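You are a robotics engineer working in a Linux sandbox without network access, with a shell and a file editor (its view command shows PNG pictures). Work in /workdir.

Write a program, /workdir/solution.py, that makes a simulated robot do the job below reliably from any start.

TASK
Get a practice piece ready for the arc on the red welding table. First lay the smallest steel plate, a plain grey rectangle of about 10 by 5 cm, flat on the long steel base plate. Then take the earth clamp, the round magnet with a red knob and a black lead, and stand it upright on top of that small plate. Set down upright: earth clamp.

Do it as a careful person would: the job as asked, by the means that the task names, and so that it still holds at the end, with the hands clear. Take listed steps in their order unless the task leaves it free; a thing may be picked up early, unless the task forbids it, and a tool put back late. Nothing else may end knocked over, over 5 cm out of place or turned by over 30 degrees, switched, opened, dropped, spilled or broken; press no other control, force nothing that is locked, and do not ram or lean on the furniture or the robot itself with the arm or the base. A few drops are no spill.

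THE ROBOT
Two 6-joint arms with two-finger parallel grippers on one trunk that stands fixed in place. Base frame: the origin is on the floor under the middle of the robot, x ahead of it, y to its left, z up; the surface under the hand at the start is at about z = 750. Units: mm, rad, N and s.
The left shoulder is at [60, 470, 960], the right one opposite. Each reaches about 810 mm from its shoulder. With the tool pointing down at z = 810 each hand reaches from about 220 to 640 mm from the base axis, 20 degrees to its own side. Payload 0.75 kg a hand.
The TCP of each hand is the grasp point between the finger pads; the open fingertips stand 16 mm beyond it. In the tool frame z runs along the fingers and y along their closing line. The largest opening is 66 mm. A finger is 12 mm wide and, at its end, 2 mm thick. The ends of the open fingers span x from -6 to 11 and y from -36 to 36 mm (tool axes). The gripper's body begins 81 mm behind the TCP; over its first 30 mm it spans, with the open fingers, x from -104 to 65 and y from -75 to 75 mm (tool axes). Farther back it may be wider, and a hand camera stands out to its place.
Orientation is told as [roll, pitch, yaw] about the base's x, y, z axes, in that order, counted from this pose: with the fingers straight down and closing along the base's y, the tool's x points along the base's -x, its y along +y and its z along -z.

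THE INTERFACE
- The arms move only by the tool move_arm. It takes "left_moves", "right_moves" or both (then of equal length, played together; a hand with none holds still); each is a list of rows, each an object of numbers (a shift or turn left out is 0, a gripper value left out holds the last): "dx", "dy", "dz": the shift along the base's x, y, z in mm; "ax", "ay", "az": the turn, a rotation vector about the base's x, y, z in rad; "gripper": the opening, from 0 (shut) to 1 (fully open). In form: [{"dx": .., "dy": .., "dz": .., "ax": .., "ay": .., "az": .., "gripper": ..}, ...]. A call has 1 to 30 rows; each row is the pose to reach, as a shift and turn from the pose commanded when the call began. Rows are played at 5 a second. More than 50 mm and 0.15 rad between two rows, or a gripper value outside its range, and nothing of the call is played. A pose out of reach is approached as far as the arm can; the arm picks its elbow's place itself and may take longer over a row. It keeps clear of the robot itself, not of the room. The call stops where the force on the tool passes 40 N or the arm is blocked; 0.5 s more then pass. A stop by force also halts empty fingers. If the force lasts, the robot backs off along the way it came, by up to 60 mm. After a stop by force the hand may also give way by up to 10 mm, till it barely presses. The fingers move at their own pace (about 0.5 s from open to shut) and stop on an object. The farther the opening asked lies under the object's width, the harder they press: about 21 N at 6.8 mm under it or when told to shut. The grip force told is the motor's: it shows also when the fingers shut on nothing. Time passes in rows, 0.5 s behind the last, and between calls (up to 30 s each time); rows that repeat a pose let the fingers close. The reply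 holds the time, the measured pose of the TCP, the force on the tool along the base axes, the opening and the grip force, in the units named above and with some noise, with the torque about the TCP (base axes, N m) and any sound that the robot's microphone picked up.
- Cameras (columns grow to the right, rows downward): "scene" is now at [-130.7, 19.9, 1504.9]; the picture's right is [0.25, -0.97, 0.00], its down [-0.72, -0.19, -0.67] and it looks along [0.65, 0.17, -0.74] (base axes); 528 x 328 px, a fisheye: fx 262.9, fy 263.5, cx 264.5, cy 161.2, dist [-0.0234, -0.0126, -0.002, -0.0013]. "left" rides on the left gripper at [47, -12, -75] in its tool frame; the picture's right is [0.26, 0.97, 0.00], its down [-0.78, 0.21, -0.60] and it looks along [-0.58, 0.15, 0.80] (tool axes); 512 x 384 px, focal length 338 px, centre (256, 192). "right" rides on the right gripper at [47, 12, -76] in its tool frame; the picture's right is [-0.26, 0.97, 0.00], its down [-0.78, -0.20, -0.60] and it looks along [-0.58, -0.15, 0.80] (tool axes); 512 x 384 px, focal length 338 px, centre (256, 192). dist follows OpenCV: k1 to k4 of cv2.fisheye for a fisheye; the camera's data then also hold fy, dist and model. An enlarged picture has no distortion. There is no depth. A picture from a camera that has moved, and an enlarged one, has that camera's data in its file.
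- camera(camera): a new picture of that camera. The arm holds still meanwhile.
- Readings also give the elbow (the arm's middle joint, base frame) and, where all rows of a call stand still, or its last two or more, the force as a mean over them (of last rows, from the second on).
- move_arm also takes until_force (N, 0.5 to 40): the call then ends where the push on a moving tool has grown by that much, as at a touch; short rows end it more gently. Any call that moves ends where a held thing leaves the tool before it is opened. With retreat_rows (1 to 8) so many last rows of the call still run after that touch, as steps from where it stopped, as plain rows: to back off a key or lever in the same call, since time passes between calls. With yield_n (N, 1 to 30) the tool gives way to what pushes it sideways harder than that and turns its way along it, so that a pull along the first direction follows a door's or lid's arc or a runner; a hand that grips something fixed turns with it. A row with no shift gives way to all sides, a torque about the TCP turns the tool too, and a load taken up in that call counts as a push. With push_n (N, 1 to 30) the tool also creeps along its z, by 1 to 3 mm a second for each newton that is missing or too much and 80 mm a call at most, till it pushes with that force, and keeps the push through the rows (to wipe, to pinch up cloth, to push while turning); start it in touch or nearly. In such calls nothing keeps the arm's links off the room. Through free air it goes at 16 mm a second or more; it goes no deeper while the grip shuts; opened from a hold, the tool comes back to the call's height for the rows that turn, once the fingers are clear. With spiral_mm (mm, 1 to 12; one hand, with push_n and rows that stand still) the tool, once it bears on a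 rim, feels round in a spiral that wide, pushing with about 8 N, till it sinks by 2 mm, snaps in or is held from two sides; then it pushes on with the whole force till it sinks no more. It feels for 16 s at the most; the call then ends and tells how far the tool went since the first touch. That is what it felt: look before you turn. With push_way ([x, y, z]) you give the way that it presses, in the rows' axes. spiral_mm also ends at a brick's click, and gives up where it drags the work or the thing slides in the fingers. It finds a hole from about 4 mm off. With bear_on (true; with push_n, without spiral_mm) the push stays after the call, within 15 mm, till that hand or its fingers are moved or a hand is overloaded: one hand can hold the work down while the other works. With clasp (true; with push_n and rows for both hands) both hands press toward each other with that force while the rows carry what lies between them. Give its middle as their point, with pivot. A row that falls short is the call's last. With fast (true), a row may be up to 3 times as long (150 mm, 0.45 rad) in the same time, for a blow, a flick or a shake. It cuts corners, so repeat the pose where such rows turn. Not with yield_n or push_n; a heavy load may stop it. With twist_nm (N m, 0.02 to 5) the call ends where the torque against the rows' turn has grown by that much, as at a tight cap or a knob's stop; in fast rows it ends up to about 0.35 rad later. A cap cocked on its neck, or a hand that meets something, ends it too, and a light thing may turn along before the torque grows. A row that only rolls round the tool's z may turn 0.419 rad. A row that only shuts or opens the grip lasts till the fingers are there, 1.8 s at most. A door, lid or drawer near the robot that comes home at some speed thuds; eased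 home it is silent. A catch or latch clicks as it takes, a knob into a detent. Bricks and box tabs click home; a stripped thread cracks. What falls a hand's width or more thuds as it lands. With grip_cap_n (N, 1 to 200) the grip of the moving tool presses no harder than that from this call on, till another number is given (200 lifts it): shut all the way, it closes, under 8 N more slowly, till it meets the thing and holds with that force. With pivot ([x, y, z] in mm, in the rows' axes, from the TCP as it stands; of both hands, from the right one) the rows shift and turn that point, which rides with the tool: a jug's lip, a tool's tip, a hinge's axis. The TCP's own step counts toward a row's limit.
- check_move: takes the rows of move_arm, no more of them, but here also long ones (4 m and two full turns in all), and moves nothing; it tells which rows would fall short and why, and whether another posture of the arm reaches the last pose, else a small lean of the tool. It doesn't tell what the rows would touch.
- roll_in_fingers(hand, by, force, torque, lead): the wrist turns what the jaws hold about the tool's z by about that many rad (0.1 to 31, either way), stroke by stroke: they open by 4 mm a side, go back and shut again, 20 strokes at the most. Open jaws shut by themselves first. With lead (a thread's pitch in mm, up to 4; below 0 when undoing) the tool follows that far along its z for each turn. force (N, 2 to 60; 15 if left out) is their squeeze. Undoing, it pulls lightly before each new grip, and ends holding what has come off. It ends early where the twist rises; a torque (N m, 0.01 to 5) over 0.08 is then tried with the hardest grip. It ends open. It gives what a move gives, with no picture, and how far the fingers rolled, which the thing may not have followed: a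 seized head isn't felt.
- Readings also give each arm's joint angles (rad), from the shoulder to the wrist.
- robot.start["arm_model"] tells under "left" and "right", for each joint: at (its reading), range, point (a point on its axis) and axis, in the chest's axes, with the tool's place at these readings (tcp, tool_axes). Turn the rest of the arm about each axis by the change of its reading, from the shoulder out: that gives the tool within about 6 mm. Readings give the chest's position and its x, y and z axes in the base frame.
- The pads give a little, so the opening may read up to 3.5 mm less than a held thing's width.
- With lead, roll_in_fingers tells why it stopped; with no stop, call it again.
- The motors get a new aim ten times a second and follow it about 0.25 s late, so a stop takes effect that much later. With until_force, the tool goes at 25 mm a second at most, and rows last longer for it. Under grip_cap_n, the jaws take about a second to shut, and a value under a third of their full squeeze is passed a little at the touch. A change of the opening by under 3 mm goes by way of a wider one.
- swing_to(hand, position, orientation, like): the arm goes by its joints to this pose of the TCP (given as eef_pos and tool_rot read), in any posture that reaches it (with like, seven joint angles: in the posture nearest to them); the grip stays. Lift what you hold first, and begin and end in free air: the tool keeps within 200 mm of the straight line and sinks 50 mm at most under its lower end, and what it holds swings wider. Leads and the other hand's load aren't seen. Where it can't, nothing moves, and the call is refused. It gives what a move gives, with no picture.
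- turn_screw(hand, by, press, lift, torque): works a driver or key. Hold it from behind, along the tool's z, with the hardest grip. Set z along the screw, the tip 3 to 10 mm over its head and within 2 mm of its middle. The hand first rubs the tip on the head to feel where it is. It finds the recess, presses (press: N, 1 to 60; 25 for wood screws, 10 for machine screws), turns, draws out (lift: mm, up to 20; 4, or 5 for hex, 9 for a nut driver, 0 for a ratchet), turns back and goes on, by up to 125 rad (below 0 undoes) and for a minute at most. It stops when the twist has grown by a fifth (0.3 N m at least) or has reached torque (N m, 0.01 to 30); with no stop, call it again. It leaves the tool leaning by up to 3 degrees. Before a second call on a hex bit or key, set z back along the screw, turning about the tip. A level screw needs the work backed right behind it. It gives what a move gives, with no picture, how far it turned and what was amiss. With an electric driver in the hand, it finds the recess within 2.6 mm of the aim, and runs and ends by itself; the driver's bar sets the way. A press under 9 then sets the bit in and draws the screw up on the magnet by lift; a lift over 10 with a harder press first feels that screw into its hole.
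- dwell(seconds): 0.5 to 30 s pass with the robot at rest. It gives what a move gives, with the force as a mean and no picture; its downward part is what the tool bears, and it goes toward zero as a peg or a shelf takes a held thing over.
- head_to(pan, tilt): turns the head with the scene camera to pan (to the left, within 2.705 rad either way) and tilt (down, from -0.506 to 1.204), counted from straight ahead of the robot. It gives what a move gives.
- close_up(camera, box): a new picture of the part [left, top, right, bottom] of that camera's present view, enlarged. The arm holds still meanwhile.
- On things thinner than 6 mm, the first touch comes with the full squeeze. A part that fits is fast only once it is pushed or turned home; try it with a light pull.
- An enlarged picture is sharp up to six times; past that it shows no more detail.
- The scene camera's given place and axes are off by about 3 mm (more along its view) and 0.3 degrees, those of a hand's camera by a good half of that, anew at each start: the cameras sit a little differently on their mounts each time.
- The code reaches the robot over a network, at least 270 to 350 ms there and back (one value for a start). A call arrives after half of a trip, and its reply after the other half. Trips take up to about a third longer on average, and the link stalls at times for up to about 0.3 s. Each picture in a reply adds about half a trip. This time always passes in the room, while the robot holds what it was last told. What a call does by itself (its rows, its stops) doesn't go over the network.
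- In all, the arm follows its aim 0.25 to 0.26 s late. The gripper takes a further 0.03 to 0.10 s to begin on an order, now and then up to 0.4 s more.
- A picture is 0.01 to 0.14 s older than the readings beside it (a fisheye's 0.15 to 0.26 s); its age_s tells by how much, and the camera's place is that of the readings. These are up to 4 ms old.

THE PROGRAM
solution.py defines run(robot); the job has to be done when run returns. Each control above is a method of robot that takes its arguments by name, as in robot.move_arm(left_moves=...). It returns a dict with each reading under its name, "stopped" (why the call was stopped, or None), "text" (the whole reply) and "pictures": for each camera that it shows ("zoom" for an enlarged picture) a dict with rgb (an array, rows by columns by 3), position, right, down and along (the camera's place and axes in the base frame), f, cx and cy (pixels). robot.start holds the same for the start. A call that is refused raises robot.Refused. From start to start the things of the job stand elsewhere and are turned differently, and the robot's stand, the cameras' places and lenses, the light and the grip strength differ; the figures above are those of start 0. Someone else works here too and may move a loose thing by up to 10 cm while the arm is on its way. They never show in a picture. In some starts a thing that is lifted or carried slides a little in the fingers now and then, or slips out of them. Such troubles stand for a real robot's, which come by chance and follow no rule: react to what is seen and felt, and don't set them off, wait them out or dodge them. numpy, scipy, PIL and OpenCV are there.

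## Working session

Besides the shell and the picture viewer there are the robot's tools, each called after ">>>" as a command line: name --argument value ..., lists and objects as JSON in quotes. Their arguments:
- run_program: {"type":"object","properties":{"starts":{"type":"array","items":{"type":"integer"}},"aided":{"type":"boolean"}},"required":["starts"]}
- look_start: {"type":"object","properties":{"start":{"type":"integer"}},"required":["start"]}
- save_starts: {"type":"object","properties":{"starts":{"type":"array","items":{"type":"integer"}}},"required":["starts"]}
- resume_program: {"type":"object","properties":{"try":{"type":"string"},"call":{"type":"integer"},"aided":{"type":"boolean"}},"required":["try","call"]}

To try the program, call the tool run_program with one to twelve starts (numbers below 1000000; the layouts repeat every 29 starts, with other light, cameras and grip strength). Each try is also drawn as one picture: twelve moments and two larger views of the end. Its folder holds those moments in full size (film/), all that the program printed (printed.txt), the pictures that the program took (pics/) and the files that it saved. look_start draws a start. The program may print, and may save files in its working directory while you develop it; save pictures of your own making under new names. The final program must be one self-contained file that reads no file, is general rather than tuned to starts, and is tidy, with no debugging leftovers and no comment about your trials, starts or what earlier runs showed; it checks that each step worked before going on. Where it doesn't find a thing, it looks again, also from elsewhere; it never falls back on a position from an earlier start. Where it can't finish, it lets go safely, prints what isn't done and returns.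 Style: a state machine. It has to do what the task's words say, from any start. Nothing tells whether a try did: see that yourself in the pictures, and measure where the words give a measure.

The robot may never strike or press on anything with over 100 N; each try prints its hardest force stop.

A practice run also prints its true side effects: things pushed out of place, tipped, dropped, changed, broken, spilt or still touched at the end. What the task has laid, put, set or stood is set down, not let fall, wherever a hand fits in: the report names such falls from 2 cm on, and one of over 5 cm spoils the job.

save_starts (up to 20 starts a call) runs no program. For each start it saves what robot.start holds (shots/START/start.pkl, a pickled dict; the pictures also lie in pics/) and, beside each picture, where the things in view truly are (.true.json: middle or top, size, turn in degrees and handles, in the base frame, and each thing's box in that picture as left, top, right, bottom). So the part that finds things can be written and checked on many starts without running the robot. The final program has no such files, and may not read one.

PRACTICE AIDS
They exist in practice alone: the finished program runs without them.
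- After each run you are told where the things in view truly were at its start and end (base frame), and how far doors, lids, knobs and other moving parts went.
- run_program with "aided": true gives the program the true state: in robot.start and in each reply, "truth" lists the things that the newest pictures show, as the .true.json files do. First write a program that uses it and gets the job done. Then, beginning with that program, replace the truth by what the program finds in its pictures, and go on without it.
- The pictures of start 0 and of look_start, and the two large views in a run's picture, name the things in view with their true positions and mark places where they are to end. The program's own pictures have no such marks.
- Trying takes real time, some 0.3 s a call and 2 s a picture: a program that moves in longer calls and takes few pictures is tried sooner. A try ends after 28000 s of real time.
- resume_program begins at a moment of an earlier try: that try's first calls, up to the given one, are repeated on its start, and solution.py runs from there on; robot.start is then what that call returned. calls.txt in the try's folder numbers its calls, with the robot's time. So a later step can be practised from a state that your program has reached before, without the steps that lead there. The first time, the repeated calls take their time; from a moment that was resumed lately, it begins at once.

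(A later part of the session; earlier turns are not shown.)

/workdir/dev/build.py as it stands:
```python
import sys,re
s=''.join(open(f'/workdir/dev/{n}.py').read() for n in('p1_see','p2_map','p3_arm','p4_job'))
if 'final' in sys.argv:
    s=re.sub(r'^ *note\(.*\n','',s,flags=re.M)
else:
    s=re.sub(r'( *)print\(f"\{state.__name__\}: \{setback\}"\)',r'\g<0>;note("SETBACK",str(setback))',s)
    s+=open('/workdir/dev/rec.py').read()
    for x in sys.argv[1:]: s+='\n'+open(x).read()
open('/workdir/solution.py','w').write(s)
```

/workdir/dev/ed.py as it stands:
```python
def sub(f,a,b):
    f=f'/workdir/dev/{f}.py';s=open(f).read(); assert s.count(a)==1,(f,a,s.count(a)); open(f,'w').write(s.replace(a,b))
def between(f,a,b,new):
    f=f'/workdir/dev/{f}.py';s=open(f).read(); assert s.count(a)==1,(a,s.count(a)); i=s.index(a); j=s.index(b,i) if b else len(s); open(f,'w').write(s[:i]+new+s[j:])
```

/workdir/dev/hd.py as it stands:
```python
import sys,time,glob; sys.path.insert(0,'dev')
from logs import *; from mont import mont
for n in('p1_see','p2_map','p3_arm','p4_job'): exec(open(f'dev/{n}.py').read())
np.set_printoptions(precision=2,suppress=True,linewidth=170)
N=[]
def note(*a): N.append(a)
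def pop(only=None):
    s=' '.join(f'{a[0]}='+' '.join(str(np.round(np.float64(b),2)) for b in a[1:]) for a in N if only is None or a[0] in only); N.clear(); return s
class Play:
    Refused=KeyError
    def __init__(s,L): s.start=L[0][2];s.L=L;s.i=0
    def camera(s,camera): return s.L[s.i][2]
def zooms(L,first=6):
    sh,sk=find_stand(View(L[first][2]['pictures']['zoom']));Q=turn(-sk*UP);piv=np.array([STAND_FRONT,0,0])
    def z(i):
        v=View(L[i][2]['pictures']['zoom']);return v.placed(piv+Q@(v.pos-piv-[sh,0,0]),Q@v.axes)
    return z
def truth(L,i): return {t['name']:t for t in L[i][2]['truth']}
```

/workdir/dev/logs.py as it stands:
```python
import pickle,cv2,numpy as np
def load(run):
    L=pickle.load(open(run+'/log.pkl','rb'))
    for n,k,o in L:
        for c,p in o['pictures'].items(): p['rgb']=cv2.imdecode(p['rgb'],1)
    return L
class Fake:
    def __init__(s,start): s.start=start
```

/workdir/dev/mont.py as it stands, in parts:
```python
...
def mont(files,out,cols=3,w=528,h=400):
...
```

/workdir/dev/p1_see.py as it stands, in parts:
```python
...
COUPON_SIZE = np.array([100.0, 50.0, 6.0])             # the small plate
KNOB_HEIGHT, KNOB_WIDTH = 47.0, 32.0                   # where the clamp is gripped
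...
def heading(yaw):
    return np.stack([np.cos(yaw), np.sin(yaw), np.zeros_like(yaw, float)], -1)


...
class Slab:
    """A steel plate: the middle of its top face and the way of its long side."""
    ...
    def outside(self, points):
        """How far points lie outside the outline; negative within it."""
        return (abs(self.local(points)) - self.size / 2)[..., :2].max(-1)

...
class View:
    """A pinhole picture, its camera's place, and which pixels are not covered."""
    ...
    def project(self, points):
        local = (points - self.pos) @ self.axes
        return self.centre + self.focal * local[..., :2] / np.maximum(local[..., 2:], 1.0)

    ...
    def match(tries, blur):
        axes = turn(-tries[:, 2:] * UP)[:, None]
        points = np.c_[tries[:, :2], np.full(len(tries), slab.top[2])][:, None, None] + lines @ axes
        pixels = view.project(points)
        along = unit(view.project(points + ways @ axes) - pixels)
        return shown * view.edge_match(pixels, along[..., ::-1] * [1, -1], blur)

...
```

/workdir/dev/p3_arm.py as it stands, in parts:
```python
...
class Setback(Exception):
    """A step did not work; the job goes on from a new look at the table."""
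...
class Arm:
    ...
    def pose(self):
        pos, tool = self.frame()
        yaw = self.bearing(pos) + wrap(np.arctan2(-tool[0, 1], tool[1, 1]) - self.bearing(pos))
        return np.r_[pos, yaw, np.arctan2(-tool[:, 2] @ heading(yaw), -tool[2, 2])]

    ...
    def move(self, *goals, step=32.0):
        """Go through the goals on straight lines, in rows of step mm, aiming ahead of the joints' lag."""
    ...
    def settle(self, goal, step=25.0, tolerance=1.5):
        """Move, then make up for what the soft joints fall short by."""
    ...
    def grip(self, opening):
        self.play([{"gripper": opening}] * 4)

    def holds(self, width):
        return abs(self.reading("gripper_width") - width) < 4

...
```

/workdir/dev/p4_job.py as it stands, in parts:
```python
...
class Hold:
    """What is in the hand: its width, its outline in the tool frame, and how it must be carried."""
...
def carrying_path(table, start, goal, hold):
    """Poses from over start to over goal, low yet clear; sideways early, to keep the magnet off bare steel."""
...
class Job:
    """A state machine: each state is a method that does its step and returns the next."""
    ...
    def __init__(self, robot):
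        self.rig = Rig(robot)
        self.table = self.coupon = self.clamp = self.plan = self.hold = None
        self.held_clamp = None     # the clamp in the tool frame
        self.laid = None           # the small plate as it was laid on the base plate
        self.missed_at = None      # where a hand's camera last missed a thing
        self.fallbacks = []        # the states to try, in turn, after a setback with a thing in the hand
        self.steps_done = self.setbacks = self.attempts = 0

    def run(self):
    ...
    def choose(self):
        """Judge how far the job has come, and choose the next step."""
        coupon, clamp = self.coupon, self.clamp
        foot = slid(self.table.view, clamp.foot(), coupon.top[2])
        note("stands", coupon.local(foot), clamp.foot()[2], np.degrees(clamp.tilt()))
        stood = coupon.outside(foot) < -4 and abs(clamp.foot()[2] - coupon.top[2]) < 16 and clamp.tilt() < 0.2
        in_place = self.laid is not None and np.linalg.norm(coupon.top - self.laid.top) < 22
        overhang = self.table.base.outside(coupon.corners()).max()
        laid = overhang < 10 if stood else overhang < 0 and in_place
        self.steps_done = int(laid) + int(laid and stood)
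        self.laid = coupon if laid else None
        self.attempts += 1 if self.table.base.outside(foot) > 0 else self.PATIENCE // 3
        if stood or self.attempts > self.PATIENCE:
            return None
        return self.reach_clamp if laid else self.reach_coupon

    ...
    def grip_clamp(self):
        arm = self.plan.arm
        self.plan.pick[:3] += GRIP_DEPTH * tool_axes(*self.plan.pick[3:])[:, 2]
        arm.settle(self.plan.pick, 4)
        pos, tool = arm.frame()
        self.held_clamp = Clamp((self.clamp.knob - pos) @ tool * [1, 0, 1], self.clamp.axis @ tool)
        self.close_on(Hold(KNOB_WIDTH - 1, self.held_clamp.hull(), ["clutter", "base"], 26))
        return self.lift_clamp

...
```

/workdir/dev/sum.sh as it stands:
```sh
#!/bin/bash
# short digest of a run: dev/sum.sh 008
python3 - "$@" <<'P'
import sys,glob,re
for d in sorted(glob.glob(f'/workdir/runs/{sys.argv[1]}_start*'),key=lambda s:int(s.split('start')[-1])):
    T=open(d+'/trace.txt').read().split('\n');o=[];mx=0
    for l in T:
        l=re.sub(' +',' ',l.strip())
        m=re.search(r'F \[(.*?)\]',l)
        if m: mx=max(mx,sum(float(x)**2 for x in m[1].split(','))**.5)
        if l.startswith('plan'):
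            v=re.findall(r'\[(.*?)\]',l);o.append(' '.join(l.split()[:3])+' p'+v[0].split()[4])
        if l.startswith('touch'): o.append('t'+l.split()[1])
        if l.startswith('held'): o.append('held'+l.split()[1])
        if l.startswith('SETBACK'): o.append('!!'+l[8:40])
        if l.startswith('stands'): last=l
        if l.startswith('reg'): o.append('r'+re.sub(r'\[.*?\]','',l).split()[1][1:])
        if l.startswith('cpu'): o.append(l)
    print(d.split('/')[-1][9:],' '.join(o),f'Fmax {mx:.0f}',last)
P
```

```bash
cd /workdir; dev/sum.sh 016 | sed 's/ r\.[0-9]*//g; s/ cpu [0-9.]*//'; grep -h "coupon under" runs/016_*/trace.txt | sed 's/ *coupon under clamp//; s/  */ /g' | tr '\n' ' '; echo; awk '/state lift_clamp/{g=1} g' runs/016_start1030/trace.txt | grep -v "sides\|parts\|spot\|reg\|close_up\|camera" | cut -c1-125 | sed 's/  */ /g' | head -42
```

```text
1023 plan 9.39 left p0. t-2.94 t0.11 plan 3.12 left p-0.1 held0.55 held0.57 t2.2 Fmax 23 stands [-1.79 2.28 0. ] 763.51 4.68
1024 plan 10.17 left p0. t0.22 t0.23 plan 3.13 left p-0.1 held0.64 held0.62 t0.84 Fmax 24 stands [0.31 0.61 0. ] 762.31 3.9
1025 plan 8.59 left p0. t0.42 t0.19 plan 2.55 left p-0.1 held0.6 held0.6 t-0.31 Fmax 26 stands [-0.96 3.01 0. ] 761.03 0.8
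1026 plan 7.74 left p0. t1.45 t0.49 plan 0. left p0. held0.61 held0.59 t0.65 Fmax 25 stands [-1.96 0.56 0. ] 759.14 2.97
1027 plan 9.28 left p0. t-2.65 t-1.28 plan 2.26 left p-0.1 held0.58 held0.6 t3.07 Fmax 29 stands [ 3.44 -2.47 0. ] 765.44 3.79
1028 plan 5.54 left p0. t-0.06 t-1.45 plan 0.13 left p0. held0.59 held0.6 t0.9 Fmax 25 stands [ 2.71 -2.63 0. ] 762.06 2.35
1029 plan 7.03 left p0. t-2.07 t1.49 plan 1.1 left p0. held0.58 held0.57 t0.25 Fmax 25 stands [ 3.23 -2.79 0. ] 761.19 2.26
1030 plan 12.96 left p0. t2.23 t0.43 plan 1.99 left p-0.1 !!what was held has slipped plan 1.79 left p-0.1 held0.59 held0.57 t3.25 Fmax 30 stands [-0.51 0.39 0. ] 771.81 4.68
1031 plan 33.07 right p-0.4 t1.44 t-0.88 plan 8.1 right p-0.5 held0.58 held0.57 t-0.81 Fmax 28 stands [-1.57 -1.67 0. ] 760.92 1.01
1032 plan 9.16 left p0. t-3.4 t-3.7 plan 0. left p0. held0.53 held0.54 t-1.53 Fmax 28 stands [-1.01 1.52 0. ] 760.76 1.29
1033 plan 6.61 left p0. t-2.06 !!the left arm stopped in row 7 (l plan 4.96 left p0. t-2.04 t-1.1 plan 0. left p0. held0.58 held0.58 t-0.83 Fmax 33 stands [-0.01 1.1 0. ] 756.19 0.96
1034 plan 9.12 left p0. t-1.81 t0.12 plan 0. left p0. held0.53 held0.56 t0.55 Fmax 24 stands [ 0.54 -0.28 0. ] 769.59 1.41
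 [-0.11 0.04 0. ]  [-0.04 -0.09 0. ]  [-0.19 0.16 0. ]  [0.27 0.13 0. ]  [0.03 0.27 0. ]  [0. 0.28 0. ]  [0.3 0.39 0. ]  [0.17 0.78 0. ]  [ 0.28 -0.03 0. ]  [0.07 0.36 0. ]  [ 0.37 -0.22 0. ]  [0.04 0.11 0. ] 
 state lift_clamp
#63 t=108.2 l n=3 [348.14 10.91 828.11 -0.4 -0.09] F [-6.1, 11.4, -7.6] w 28.2 
#64 t=109.6 l n=3 [348.12 10.59 829.83 -0.4 -0.08] F [-0.2, -0.3, -9.3] w 28.3 
 state carry_clamp
 path [30.83 30.83 26. 26. 26. 26. 26. 26. 26. 26. 26. 26. 26. 26. 26. 26. 26. 26. 26. 26. ]
#65 t=111.3 l n=4 [348.63 12.26 834.07 -0.4 -0.07] F [1.8, -1.8, -12.2] w 28.2 
#66 t=112.7 l n=3 [348.41 11.88 842.54 -0.4 -0.08] F [15.4, -25.0, -7.3] w 28.3 
#67 t=114.9 l n=7 [385.85 74.87 839.93 -0.3 -0.09] F [14.8, -20.0, -6.9] w 30.8 
#68 t=117.2 l n=7 [433.16 142.72 837.5 -0.2 -0.09] F [14.3, -15.2, -7.8] w 30.7 
#69 t=119.5 l n=7 [482.65 190.25 851.9 -0.1 -0.13] F [-15.4, 9.8, -0.1] w 2.8 
 SETBACK what was held has slipped
 state recover
 state let_go
#70 t=122.1 l n=4 [482.75 190.04 852.01 -0.1 -0.13] F [0.4, 0.4, 0.6] w 65.7 
#71 t=124.1 l n=6 [475.15 192.35 910.99 -0.1 -0.11] F [-0.1, 1.5, -7.9] w 65.7 
 state survey
#72 t=127.4 l n=12 [ 331.97 466.48 1015.41 0.01 -0.01] F [14.9, -1.3, 2.5] w 65.7 
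 under [0.5 0.5 0.5 0.5 0.5 0.5]
 found slab([570.5 10.38 758. ] 89.9) slab([546.79 199.18 764. ] 7.9) clamp([461. 181.45 806.41] [-0.07 0. 1. ])
 state choose
 stands [-88.06 -6.81 0. ] 759.51 3.78
 state reach_clamp
 plan 1.79 left [461. 181.45 806.41 -0.2 -0.1 ] [546.79 199.18 811. -0.07 -0.1 ]
#76 t=133.2 l n=12 [459.72 185.74 924.71 -0.2 -0. ] F [-17.5, 13.8, -3.8] w 65.7 
#77 t=135.3 l n=6 [428.4 187.07 855.37 -0.2 -0.08] F [16.4, -12.6, -4.1] w 65.7 
#78 t=136.7 l n=3 [429.79 185.43 863.29 -0.2 -0.1 ] F [13.9, -11.4, -5.0] w 65.7 
 seen clamp [-0.04 0.18 -1.3 ] [-0.09 0. 1. ]
#80 t=141.0 l n=6 [458.21 181.41 817.03 -0.2 -0.12] F [-13.8, 10.3, 3.1] w 65.7 
#81 t=142.4 l n=3 [461.16 180.35 810.13 -0.2 -0.1 ] F [-14.2, 11.2, 2.3] w 65.7 
 seen clamp [ 0.6 -0.14 -0.45] [-0.08 0. 1. ]
 state grip_clamp
#83 t=145.2 l n=3 [461.91 181.2 802.79 -0.2 -0.1 ] F [-9.7, 7.1, 4.1] w 65.7 
#84 t=147.0 l n=4 [462.41 181.11 802.39 -0.2 -0.1 ] F [-7.1, 5.1, 4.6] w 28.6 
 state lift_clamp
#85 t=148.4 l n=3 [461.57 182.93 802.43 -0.2 -0.09] F [-1.5, 0.7, -7.8] w 28.6 
#86 t=149.9 l n=3 [460. 184.18 803.45 -0.2 -0.08] F [0.9, -1.9, -12.5] w 28.6 
#87 t=151.3 l n=3 [458.95 184.59 809.49 -0.2 -0.07] F [7.0, -6.8, -10.7] w 28.6 
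 state carry_clamp
 path [26. 26. 26. 26. 26. 26.]
#88 t=153.6 l n=7 [460.84 183.22 835.78 -0.2 -0.07] F [-0.8, 0.1, -12.1] w 28.6 
#89 t=155.6 l n=6 [515.34 191.61 849.55 -0.07 -0.12] F [-21.1, 12.5, -1.1] w 28.6 
 held 0.59 [-0.02 0.95 -4.44] [-0.14 -0.03 -0.99] [514.22 193.41 806.96]
```

```bash
cd /workdir; python3 - <<'P'
import glob,re,sys
sys.path.insert(0,'dev')
from logs import load
for d in sorted(glob.glob('runs/00[89]*')+glob.glob('runs/01[0126]*')):
    T=[l.strip() for l in open(d+'/trace.txt')];seq=None;out=[]
    for l in T:
        m=re.match(r'#(\d+) t=.* w ([\d.]+)',l)
        if m:
            w=float(m[2])
            if w<60: seq=(seq or [])+[(int(m[1]),w)]
            elif seq: out.append(seq);seq=None
    for s in out:
        w=[x[1] for x in s]
        if max(w[1:]+w[:1])-min(w[1:]+w[:1])>1.3 or 30.3<w[0]<40:
            L=load(d);side='right' if 'right_moves' in L[s[0][0]][1] else 'left'
            print(d[5:],' '.join(f"{x}/{L[i][2][side+'_grip_force']:.0f}" for i,x in s[:9]))
P
```

```text
008_start10 31.0/33 31.0/33 31.0/33 31.0/33 31.0/33 31.0/33 31.0/33 31.0/33 31.0/32
008_start20 31.2/30 31.2/30 31.2/30 31.2/30 31.2/30 31.2/30 31.2/30 31.2/30 31.2/30
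008_start6 30.9/24 30.9/24 30.9/24 30.9/24 30.9/24 30.9/24 30.9/24 30.9/24 30.9/24
009_start26 31.0/27 31.0/27 31.0/27 31.0/27 31.0/27 31.0/27 31.0/27 31.0/27 31.0/27
009_start28 31.0/33 31.0/33 31.0/33 31.0/32 31.0/33 31.0/33 30.8/32 30.7/32 30.7/32
009_start324 30.8/26 30.8/26 30.8/26 30.8/26 30.8/26 30.8/26 30.8/26 30.8/26 30.8/26
009_start435 49.8/26 49.8/26 49.8/26 49.8/25 0.1/20
009_start435 30.9/26 30.9/26 30.9/26 30.9/26 30.9/26 30.9/26 30.9/25 30.9/26 30.9/26
009_start546 30.8/33 30.8/33 30.8/33 30.8/33 30.8/33 30.8/33 30.8/33 30.8/33 30.8/33
010_start1002 31.0/29 31.0/28 31.0/28 31.0/28 31.0/28 31.0/28 31.0/28 31.0/28 31.0/28
010_start1009 30.8/33 30.8/33 30.8/32 30.8/33 30.8/33 30.8/33 30.8/33 30.8/33 30.8/33
010_start1010 31.1/33 31.1/33 31.1/32 31.1/33 31.1/32 31.1/32 31.1/33 31.1/33 31.1/33
012_start1017 49.6/32 49.6/32 49.6/32 0.0/25
012_start1017 49.6/32 49.6/32 49.6/33 49.6/32 49.6/32 49.6/32 49.6/31 49.6/32 0.0/22
016_start1025 27.1/33 27.1/33 27.1/33 27.1/33 27.1/33 29.7/33 29.7/33 29.4/33 29.5/33
016_start1030 28.3/21 28.2/21 28.3/21 28.2/21 28.3/21 30.8/21 30.7/22 2.8/0
016_start1033 49.3/24 49.3/24 0.0/17
```

```bash
cd /workdir; python3 - <<'P'
exec(open('/workdir/dev/ed.py').read())
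sub('p4_job','Hold(KNOB_WIDTH - 1,','Hold(KNOB_WIDTH - 3,')
sub('p3_arm','- width) < 4','- width) < 4.5')
sub('p4_job','''        self.attempts += 1 if self.table.base.outside(foot) > 0 else self.PATIENCE // 3
        if stood or self.attempts > self.PATIENCE:
''','''        self.attempts += 1
        self.pulls += self.table.base.outside(foot) < 0
        if stood or self.attempts > self.PATIENCE or self.pulls > 2:
''')
sub('p4_job','''        self.steps_done = self.setbacks = self.attempts = 0
''','''        self.pulls = 0             # how often the clamp was found on steel that its magnet may cling to
        self.steps_done = self.setbacks = self.attempts = 0
''')
P
cat > dev/inj_coupon.py <<'P'
_carry=Job.carry;_choose=Job.choose
def _rng(self,k): return np.random.default_rng(int(abs(self.rig.robot.start['left_eef_pos'][0])*10)+k)
def _c(self,goal):
    if self.hold.width>40 and not hasattr(self,'_dropped'):
        self._dropped=1;arm=self.plan.arm
        path=carrying_path(self.table,arm.pose(),goal,self.hold);arm.settle(path[0],5,5.0)
        d=_rng(self,0).uniform(-20,40);i=max(np.argmin(abs(self.table.base.outside(path[:,:3])-d)),1)
        arm.move(*path[1:i+1],step=16)
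        print('test: let go at',round(d),np.round(arm.pose(),2).tolist());arm.grip(1.0);raise Setback('test drop')
    _carry(self,goal)
def _ch(self):
    s=_choose(self)
    if s and not hasattr(self,'_'+s.__name__):
        setattr(self,'_'+s.__name__,1);r=_rng(self,len(s.__name__))
        off=r.uniform(12,50)*heading(np.array(r.uniform(-0.5,2)))
        if 'coupon' in s.__name__: self.coupon=Slab(self.coupon.top+off,self.coupon.yaw+r.normal(0,.15),COUPON_SIZE)
        else: self.clamp.knob=self.clamp.knob+off
        print('test: belief off by',np.round(off).tolist())
    return s
Job.carry=_c;Job.choose=_ch
Job.PATIENCE=9
P
python3 dev/build.py dev/inj_coupon.py
```

```text
(no output)
```

>>> run_program --starts '[1035,1036,1037,1038,1039,1040,1041,1042]'

```text
start 1035: the program ran to its end; ended at 303 s after 184 calls; force stops 0; side effects: none; picture: runs/017_start1035/film.png
truly, at the start (base frame, mm): steel coupon middle [364.0, 253.0, 753.0], turned -88.0 degrees; steel base plate middle [517.0, 59.0, 754.0], turned -90.0 degrees; magnetic earth clamp middle [309.0, 59.0, 808.0], turned -90.0 degrees; sanding block middle [301.0, 50.0, 765.0], turned -90.0 degrees; gas nozzle middle [473.0, 371.0, 762.0], turned -40.0 degrees; thin test plate middle [552.0, -48.0, 769.0], turned -95.0 degrees; thick test plate middle [548.0, -53.0, 762.0], turned -87.0 degrees; welded test plate middle [568.0, -55.0, 774.0], turned -52.0 degrees; torch trigger middle [646.0, 401.0, 766.0], slid to -0.0 (shut 0.0, open 5.0); welding torch middle [626.0, 390.0, 765.0], turned -40.0 degrees
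truly, at the end (base frame, mm): steel coupon middle [494.0, 238.0, 761.0], turned 0.0 degrees; steel base plate middle [517.0, 59.0, 754.0], turned -90.0 degrees; magnetic earth clamp middle [505.0, 245.0, 792.0], turned -70.0 degrees; gas nozzle middle [473.0, 371.0, 762.0], turned -40.0 degrees; torch trigger middle [646.0, 401.0, 766.0], slid to -0.0 (shut 0.0, open 5.0); welding torch middle [626.0, 390.0, 765.0], turned -40.0 degrees
truly, parts that move: torch trigger slides from 0 (shut) to 5 (open) mm: -0 at the start, -0 to -0 on the way, -0 at the end
test: belief off by [31.0, 34.0, 0.0]
reach_coupon: the small plate is not seen where it was
test: let go at 32 [391.28, 217.57, 794.78, -1.18, -0.0]
carry_coupon: test drop
grip_coupon: a finger came down on something
grip_coupon: a finger came down on something
test: belief off by [38.0, 7.0, 0.0]
reach_clamp: the clamp is not seen where it was
Done.

start 1036: the program ran to its end; ended at 206 s after 128 calls; force stops 0; side effects: none; picture: runs/017_start1036/film.png
truly, at the start (base frame, mm): steel coupon middle [285.0, 175.0, 753.0], turned -147.0 degrees; steel base plate middle [467.0, 9.0, 754.0], turned -90.0 degrees; magnetic earth clamp middle [259.0, 9.0, 808.0], turned -90.0 degrees; gas nozzle middle [423.0, 321.0, 762.0], turned -40.0 degrees; sanding block middle [251.0, 0.0, 765.0], turned -90.0 degrees; thin test plate middle [502.0, -98.0, 769.0], turned -95.0 degrees; thick test plate middle [498.0, -103.0, 762.0], turned -87.0 degrees; welded test plate middle [518.0, -105.0, 774.0], turned -52.0 degrees; torch trigger middle [596.0, 351.0, 766.0], slid to -0.0 (shut 0.0, open 5.0); welding torch middle [576.0, 340.0, 765.0], turned -40.0 degrees
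truly, at the end (base frame, mm): steel coupon middle [437.0, 92.0, 761.0], turned -179.0 degrees; steel base plate middle [467.0, 9.0, 754.0], turned -90.0 degrees; magnetic earth clamp middle [451.0, 94.0, 792.0], turned -69.0 degrees; gas nozzle middle [423.0, 321.0, 762.0], turned -40.0 degrees; welding torch middle [576.0, 340.0, 765.0], turned -40.0 degrees; tacked steel tee middle [650.0, -450.0, 778.0], turned -90.0 degrees
truly, parts that move: torch trigger slides from 0 (shut) to 5 (open) mm: -0 at the start, -0 to -0 on the way, -0 at the end
test: belief off by [46.0, 11.0, 0.0]
reach_coupon: the small plate is not seen where it was
test: let go at -19 [388.37, 86.44, 787.03, 0.13, 0.01]
carry_coupon: test drop
test: belief off by [14.0, 4.0, 0.0]
Done.

start 1037: the program ran to its end; ended at 180 s after 95 calls; force stops 0; side effects: none; picture: runs/017_start1037/film.png
truly, at the start (base frame, mm): steel coupon middle [335.0, 175.0, 753.0], turned -108.0 degrees; steel base plate middle [567.0, 9.0, 754.0], turned -90.0 degrees; magnetic earth clamp middle [359.0, 9.0, 808.0], turned -90.0 degrees; sanding block middle [351.0, 0.0, 765.0], turned -90.0 degrees; thin test plate middle [602.0, -98.0, 769.0], turned -95.0 degrees; thick test plate middle [598.0, -103.0, 762.0], turned -87.0 degrees; welded test plate middle [618.0, -105.0, 774.0], turned -52.0 degrees; gas nozzle middle [523.0, 321.0, 762.0], turned -40.0 degrees; torch trigger middle [696.0, 351.0, 766.0], slid to -0.0 (shut 0.0, open 5.0); welding torch middle [676.0, 340.0, 765.0], turned -40.0 degrees
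truly, at the end (base frame, mm): steel coupon middle [459.0, 179.0, 759.0], turned -153.0 degrees; steel base plate middle [567.0, 9.0, 754.0], turned -90.0 degrees; magnetic earth clamp middle [359.0, 9.0, 808.0], turned -90.0 degrees; thick test plate middle [598.0, -103.0, 762.0], turned -87.0 degrees; thin test plate middle [602.0, -98.0, 769.0], turned -95.0 degrees; welded test plate middle [618.0, -105.0, 774.0], turned -52.0 degrees; sanding block middle [351.0, 0.0, 765.0], turned -90.0 degrees; gas nozzle middle [523.0, 321.0, 762.0], turned -40.0 degrees; tacked steel tee middle [750.0, -450.0, 778.0], turned -90.0 degrees
truly, parts that move: torch trigger slides from 0 (shut) to 5 (open) mm: -0 at the start, -0 to -0 on the way, -0 at the end
test: belief off by [-10.0, 24.0, 0.0]
reach_coupon: the small plate is not seen where it was
test: let go at 17 [461.52, 179.92, 795.24, 0.42, 0.04]
carry_coupon: test drop
search: the small plate is not seen
search: the small plate is not seen
Not done, or not seen to be done: lay the small plate on the base plate; stand the earth clamp on the small plate

start 1038: the program ran to its end; ended at 171 s after 88 calls; force stops 0; side effects: none; picture: runs/017_start1038/film.png
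truly, at the start (base frame, mm): steel coupon middle [292.0, 155.0, 753.0], turned 84.0 degrees; steel base plate middle [517.0, 9.0, 754.0], turned -90.0 degrees; magnetic earth clamp middle [309.0, 9.0, 808.0], turned -90.0 degrees; thin test plate middle [552.0, -98.0, 769.0], turned -95.0 degrees; thick test plate middle [548.0, -103.0, 762.0], turned -87.0 degrees; sanding block middle [301.0, 0.0, 765.0], turned -90.0 degrees; welded test plate middle [568.0, -105.0, 774.0], turned -52.0 degrees; gas nozzle middle [473.0, 321.0, 762.0], turned -40.0 degrees; torch trigger middle [646.0, 351.0, 766.0], slid to -0.0 (shut 0.0, open 5.0); welding torch middle [626.0, 340.0, 765.0], turned -40.0 degrees
truly, at the end (base frame, mm): steel coupon middle [398.0, 181.0, 758.0], turned 140.0 degrees; steel base plate middle [517.0, 9.0, 754.0], turned -90.0 degrees; magnetic earth clamp middle [309.0, 9.0, 808.0], turned -90.0 degrees; welded test plate middle [568.0, -105.0, 774.0], turned -52.0 degrees; thin test plate middle [552.0, -98.0, 769.0], turned -95.0 degrees; thick test plate middle [548.0, -103.0, 762.0], turned -87.0 degrees; gas nozzle middle [473.0, 321.0, 762.0], turned -40.0 degrees; sanding block middle [301.0, 0.0, 765.0], turned -90.0 degrees; tacked steel tee middle [700.0, -450.0, 778.0], turned -90.0 degrees; welding torch middle [626.0, 340.0, 765.0], turned -40.0 degrees
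truly, parts that move: torch trigger slides from 0 (shut) to 5 (open) mm: -0 at the start, -0 to -0 on the way, -0 at the end
test: belief off by [14.0, -3.0, 0.0]
test: let go at 29 [398.64, 180.43, 791.56, -0.68, 0.0]
carry_coupon: test drop
search: the small plate is not seen
search: the small plate is not seen
Not done, or not seen to be done: lay the small plate on the base plate; stand the earth clamp on the small plate

start 1039: the program ran to its end; ended at 177 s after 96 calls; force stops 0; side effects: none; picture: runs/017_start1039/film.png
truly, at the start (base frame, mm): steel coupon middle [288.0, 203.0, 753.0], turned -72.0 degrees; steel base plate middle [517.0, 9.0, 754.0], turned -90.0 degrees; magnetic earth clamp middle [309.0, 9.0, 808.0], turned -90.0 degrees; sanding block middle [301.0, 0.0, 765.0], turned -90.0 degrees; gas nozzle middle [473.0, 321.0, 762.0], turned -40.0 degrees; thin test plate middle [552.0, -98.0, 769.0], turned -95.0 degrees; thick test plate middle [548.0, -103.0, 762.0], turned -87.0 degrees; welded test plate middle [568.0, -105.0, 774.0], turned -52.0 degrees; torch trigger middle [646.0, 351.0, 766.0], slid to -0.0 (shut 0.0, open 5.0); welding torch middle [626.0, 340.0, 765.0], turned -40.0 degrees
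truly, at the end (base frame, mm): steel coupon middle [419.0, 187.0, 760.0], turned -20.0 degrees; steel base plate middle [517.0, 9.0, 754.0], turned -90.0 degrees; magnetic earth clamp middle [309.0, 9.0, 808.0], turned -90.0 degrees; welded test plate middle [568.0, -105.0, 774.0], turned -52.0 degrees; thin test plate middle [552.0, -98.0, 769.0], turned -95.0 degrees; thick test plate middle [548.0, -103.0, 762.0], turned -87.0 degrees; gas nozzle middle [473.0, 321.0, 762.0], turned -40.0 degrees; sanding block middle [301.0, 0.0, 765.0], turned -90.0 degrees; tacked steel tee middle [700.0, -450.0, 778.0], turned -90.0 degrees; welding torch middle [626.0, 340.0, 765.0], turned -40.0 degrees
truly, parts that move: torch trigger slides from 0 (shut) to 5 (open) mm: -0 at the start, -0 to -0 on the way, -0 at the end
test: belief off by [48.0, 0.0, 0.0]
reach_coupon: the small plate is not seen where it was
test: let go at 0 [420.58, 181.8, 787.05, -0.34, -0.01]
carry_coupon: test drop
search: the small plate is not seen
search: the small plate is not seen
Not done, or not seen to be done: lay the small plate on the base plate; stand the earth clamp on the small plate

start 1040: the program ran to its end; ended at 213 s after 126 calls; force stops 0; side effects: none; picture: runs/017_start1040/film.png
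truly, at the start (base frame, mm): steel coupon middle [337.0, 186.0, 753.0], turned -91.0 degrees; steel base plate middle [517.0, 59.0, 754.0], turned -90.0 degrees; magnetic earth clamp middle [309.0, 59.0, 808.0], turned -90.0 degrees; gas nozzle middle [473.0, 371.0, 762.0], turned -40.0 degrees; sanding block middle [301.0, 50.0, 765.0], turned -90.0 degrees; torch trigger middle [646.0, 401.0, 766.0], slid to -0.0 (shut 0.0, open 5.0); welding torch middle [626.0, 390.0, 765.0], turned -40.0 degrees; thin test plate middle [552.0, -48.0, 769.0], turned -95.0 degrees; thick test plate middle [548.0, -53.0, 762.0], turned -87.0 degrees; welded test plate middle [568.0, -55.0, 774.0], turned -52.0 degrees
truly, at the end (base frame, mm): steel coupon middle [488.0, 139.0, 761.0], turned -179.0 degrees; steel base plate middle [517.0, 59.0, 754.0], turned -90.0 degrees; magnetic earth clamp middle [500.0, 144.0, 792.0], turned -69.0 degrees; gas nozzle middle [473.0, 371.0, 762.0], turned -40.0 degrees; welding torch middle [626.0, 390.0, 765.0], turned -40.0 degrees; tacked steel tee middle [700.0, -400.0, 778.0], turned -90.0 degrees
truly, parts that move: torch trigger slides from 0 (shut) to 5 (open) mm: -0 at the start, -0 to -0 on the way, -0 at the end
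test: belief off by [26.0, -9.0, 0.0]
test: let go at -10 [432.47, 140.42, 791.86, 0.48, 0.04]
carry_coupon: test drop
test: belief off by [43.0, -10.0, 0.0]
reach_clamp: the clamp is not seen where it was
Done.

start 1041: the program ran to its end; ended at 159 s after 86 calls; force stops 0; side effects: none; picture: runs/017_start1041/film.png
truly, at the start (base frame, mm): steel coupon middle [256.0, 223.0, 753.0], turned 169.0 degrees; steel base plate middle [517.0, 9.0, 754.0], turned -90.0 degrees; magnetic earth clamp middle [309.0, 9.0, 808.0], turned -90.0 degrees; sanding block middle [301.0, 0.0, 765.0], turned -90.0 degrees; gas nozzle middle [473.0, 321.0, 762.0], turned -40.0 degrees; thin test plate middle [552.0, -98.0, 769.0], turned -95.0 degrees; thick test plate middle [548.0, -103.0, 762.0], turned -87.0 degrees; welded test plate middle [568.0, -105.0, 774.0], turned -52.0 degrees; torch trigger middle [646.0, 351.0, 766.0], slid to -0.0 (shut 0.0, open 5.0); welding torch middle [626.0, 340.0, 765.0], turned -40.0 degrees
truly, at the end (base frame, mm): steel coupon middle [408.0, 180.0, 759.0], turned 176.0 degrees; steel base plate middle [517.0, 9.0, 754.0], turned -90.0 degrees; magnetic earth clamp middle [309.0, 9.0, 808.0], turned -90.0 degrees; welded test plate middle [568.0, -105.0, 774.0], turned -52.0 degrees; thick test plate middle [548.0, -103.0, 762.0], turned -87.0 degrees; thin test plate middle [552.0, -98.0, 769.0], turned -95.0 degrees; gas nozzle middle [473.0, 321.0, 762.0], turned -40.0 degrees; sanding block middle [301.0, 0.0, 765.0], turned -90.0 degrees; tacked steel tee middle [700.0, -450.0, 778.0], turned -90.0 degrees; torch trigger middle [646.0, 351.0, 766.0], slid to -0.0 (shut 0.0, open 5.0);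 welding torch middle [626.0, 340.0, 765.0], turned -40.0 degrees
truly, parts that move: torch trigger slides from 0 (shut) to 5 (open) mm: -0 at the start, -0 to -0 on the way, -0 at the end
test: belief off by [5.0, 13.0, 0.0]
test: let go at 16 [408.66, 186.88, 786.83, -0.06, -0.01]
carry_coupon: test drop
search: the small plate is not seen
search: the small plate is not seen
Not done, or not seen to be done: lay the small plate on the base plate; stand the earth clamp on the small plate

start 1042: the program ran to its end; ended at 304 s after 177 calls; force stops 0; side effects: none; picture: runs/017_start1042/film.png
truly, at the start (base frame, mm): steel coupon middle [327.0, 194.0, 753.0], turned 165.0 degrees; steel base plate middle [567.0, -41.0, 754.0], turned -90.0 degrees; magnetic earth clamp middle [359.0, -41.0, 808.0], turned -90.0 degrees; gas nozzle middle [523.0, 271.0, 762.0], turned -40.0 degrees; sanding block middle [351.0, -50.0, 765.0], turned -90.0 degrees; thin test plate middle [602.0, -148.0, 769.0], turned -95.0 degrees; thick test plate middle [598.0, -153.0, 762.0], turned -87.0 degrees; welded test plate middle [618.0, -155.0, 774.0], turned -52.0 degrees; torch trigger middle [696.0, 301.0, 766.0], slid to -0.0 (shut 0.0, open 5.0); welding torch middle [676.0, 290.0, 765.0], turned -40.0 degrees
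truly, at the end (base frame, mm): steel coupon middle [543.0, 151.0, 761.0], turned -167.0 degrees; steel base plate middle [567.0, -41.0, 754.0], turned -90.0 degrees; magnetic earth clamp middle [470.0, 136.0, 786.0], turned -87.0 degrees; thin test plate middle [602.0, -148.0, 769.0], turned -95.0 degrees; thick test plate middle [598.0, -153.0, 762.0], turned -87.0 degrees; welded test plate middle [618.0, -155.0, 774.0], turned -52.0 degrees; sanding block middle [350.0, -54.0, 765.0], turned -90.0 degrees; gas nozzle middle [523.0, 271.0, 762.0], turned -40.0 degrees; tacked steel tee middle [750.0, -500.0, 778.0], turned -90.0 degrees
truly, parts that move: torch trigger slides from 0 (shut) to 5 (open) mm: -0 at the start, -0 to -0 on the way, -0 at the end
test: belief off by [-10.0, 47.0, 0.0]
reach_coupon: the small plate is not seen where it was
carry_coupon: the left arm stopped in row 5 (left hand): the held thing left the tool; the commanded pose is now the measured one
test: belief off by [21.0, 14.0, 0.0]
carry_clamp: what was held has slipped
reach_coupon: the small plate is not seen where it was
search: the small plate is not seen
search: the small plate is not seen
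Not done, or not seen to be done: lay the small plate on the base plate; stand the earth clamp on the small plate
```

```bash
cd /workdir; cat > dev/after.py <<'P'
exec(open('/workdir/dev/hd.py').read())
import re
def survey_calls(d):
    out=[]
    for l in open(d+'/trace.txt'):
        l=l.strip()
        if l.startswith('state'): cur=[] if l=='state survey' else None; out+= [cur] if cur is not None else []
        m=re.match(r'#(\d+) close_up',l)
        if m and cur is not None: cur.append(int(m[1]))
    return out
if __name__=='__main__':
    ims=[]
    for n,k,p in((1037,2,(459,179)),(1038,1,(398,181)),(1039,2,(419,187)),(1041,1,(408,180)),(1035,2,(391,217)),(1042,-3,(520,150))):
        d=f'runs/017_start{n}';L=load(d);z=zooms(L);c=survey_calls(d)[k];best=None
        for i in c:
            v=View(L[i][2]['pictures']['zoom']);px=v.project(np.array([*p,760.]))
            if (px>60).all() and (px<np.array(v.rgb.shape[1::-1])-60).all(): best=v.rgb
        print(n,c,[l.strip() for l in open(d+'/trace.txt') if 'sides' in l][-4:]);ims.append(best)
    mont(ims,'/tmp/m.png',3)
P
python3 dev/after.py; awk '/has slipped/{f=1} f' runs/017_start1042/trace.txt | grep "found\|stands\|under\|SETB\|state" | cut -c1-150| sed 's/  */ /g' | head -22
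```

```text
1037 [45, 46, 47, 48, 49] ['sides [0.23 0.83]', 'sides [0.04 0.84 0.15]', 'sides [0.03 0.9 ]', 'sides [0. 0.07 0.82]']
1038 [38, 39, 40, 41, 42] ['sides [0.62 0.22 0.13]', 'sides [0.02 0.83 0.71]', 'sides [0.34 0.04 0.3 ]', 'sides [0.05 0.84 0.71]']
1039 [46, 47, 48, 49, 50] ['sides [0.63 0.03]', 'sides [0.02 0.83 0.71]', 'sides [0.05 0.84 0.71]', 'sides [0.05 0.34 0.82]']
1041 [36, 37, 38, 39, 40] ['sides [0.89 0.41 0.89 0.01]', 'sides [0.71 0.05 0.83]', 'sides [0.01 0.84 0.72]', 'sides [0.3 0.14 0.33]']
1035 [45, 46, 47, 48, 49] ['sides [0.57 0.58 0.86 0.8 ]', 'sides [0.6 0.56 0.86 0.8 ]', 'sides [0.61 0.58 0.86 0.8 ]', 'sides [0.6 0.56 0.86 0.8 ]']
1042 [114, 115, 116] ['sides [0.07 0.4 0.17]', 'sides [0.1 0.84 0.03]', 'sides [0.02 0.84 0.16]', 'sides [0.2 0.09]']
 SETBACK what was held has slipped
 state recover
 state let_go
 state survey
 under [0.46 0.46 0.46 0.46 0.46 0.5 ]
 found slab([566.62 -43.23 758. ] 90.1) slab([542.24 165.4 764. ] 0.0) clamp([458.03 134.51 800.95] [-0.08 -0.01 1. ])
 state _ch
 stands [-88.4 -32.33 0. ] 754.09 4.39
 state reach_coupon
 under [0.47 0.47 0.47 0.47 0.47 0.47]
 under [0.39 0.39 0.39 0.4 0.4 0.4 ]
 SETBACK the small plate is not seen where it was
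 state recover
 state let_go
 state survey
 found slab([566.67 -43.24 758. ] 90.1) None clamp([458.23 134.55 800.72] [-0.08 -0.01 1. ])
 state search
 SETBACK the small plate is not seen
 state recover
 state let_go
 state survey
 found slab([566.61 -41.41 758. ] 90.2) None clamp([459.29 136.86 799.87] [-0.07 0.01 1. ])
```

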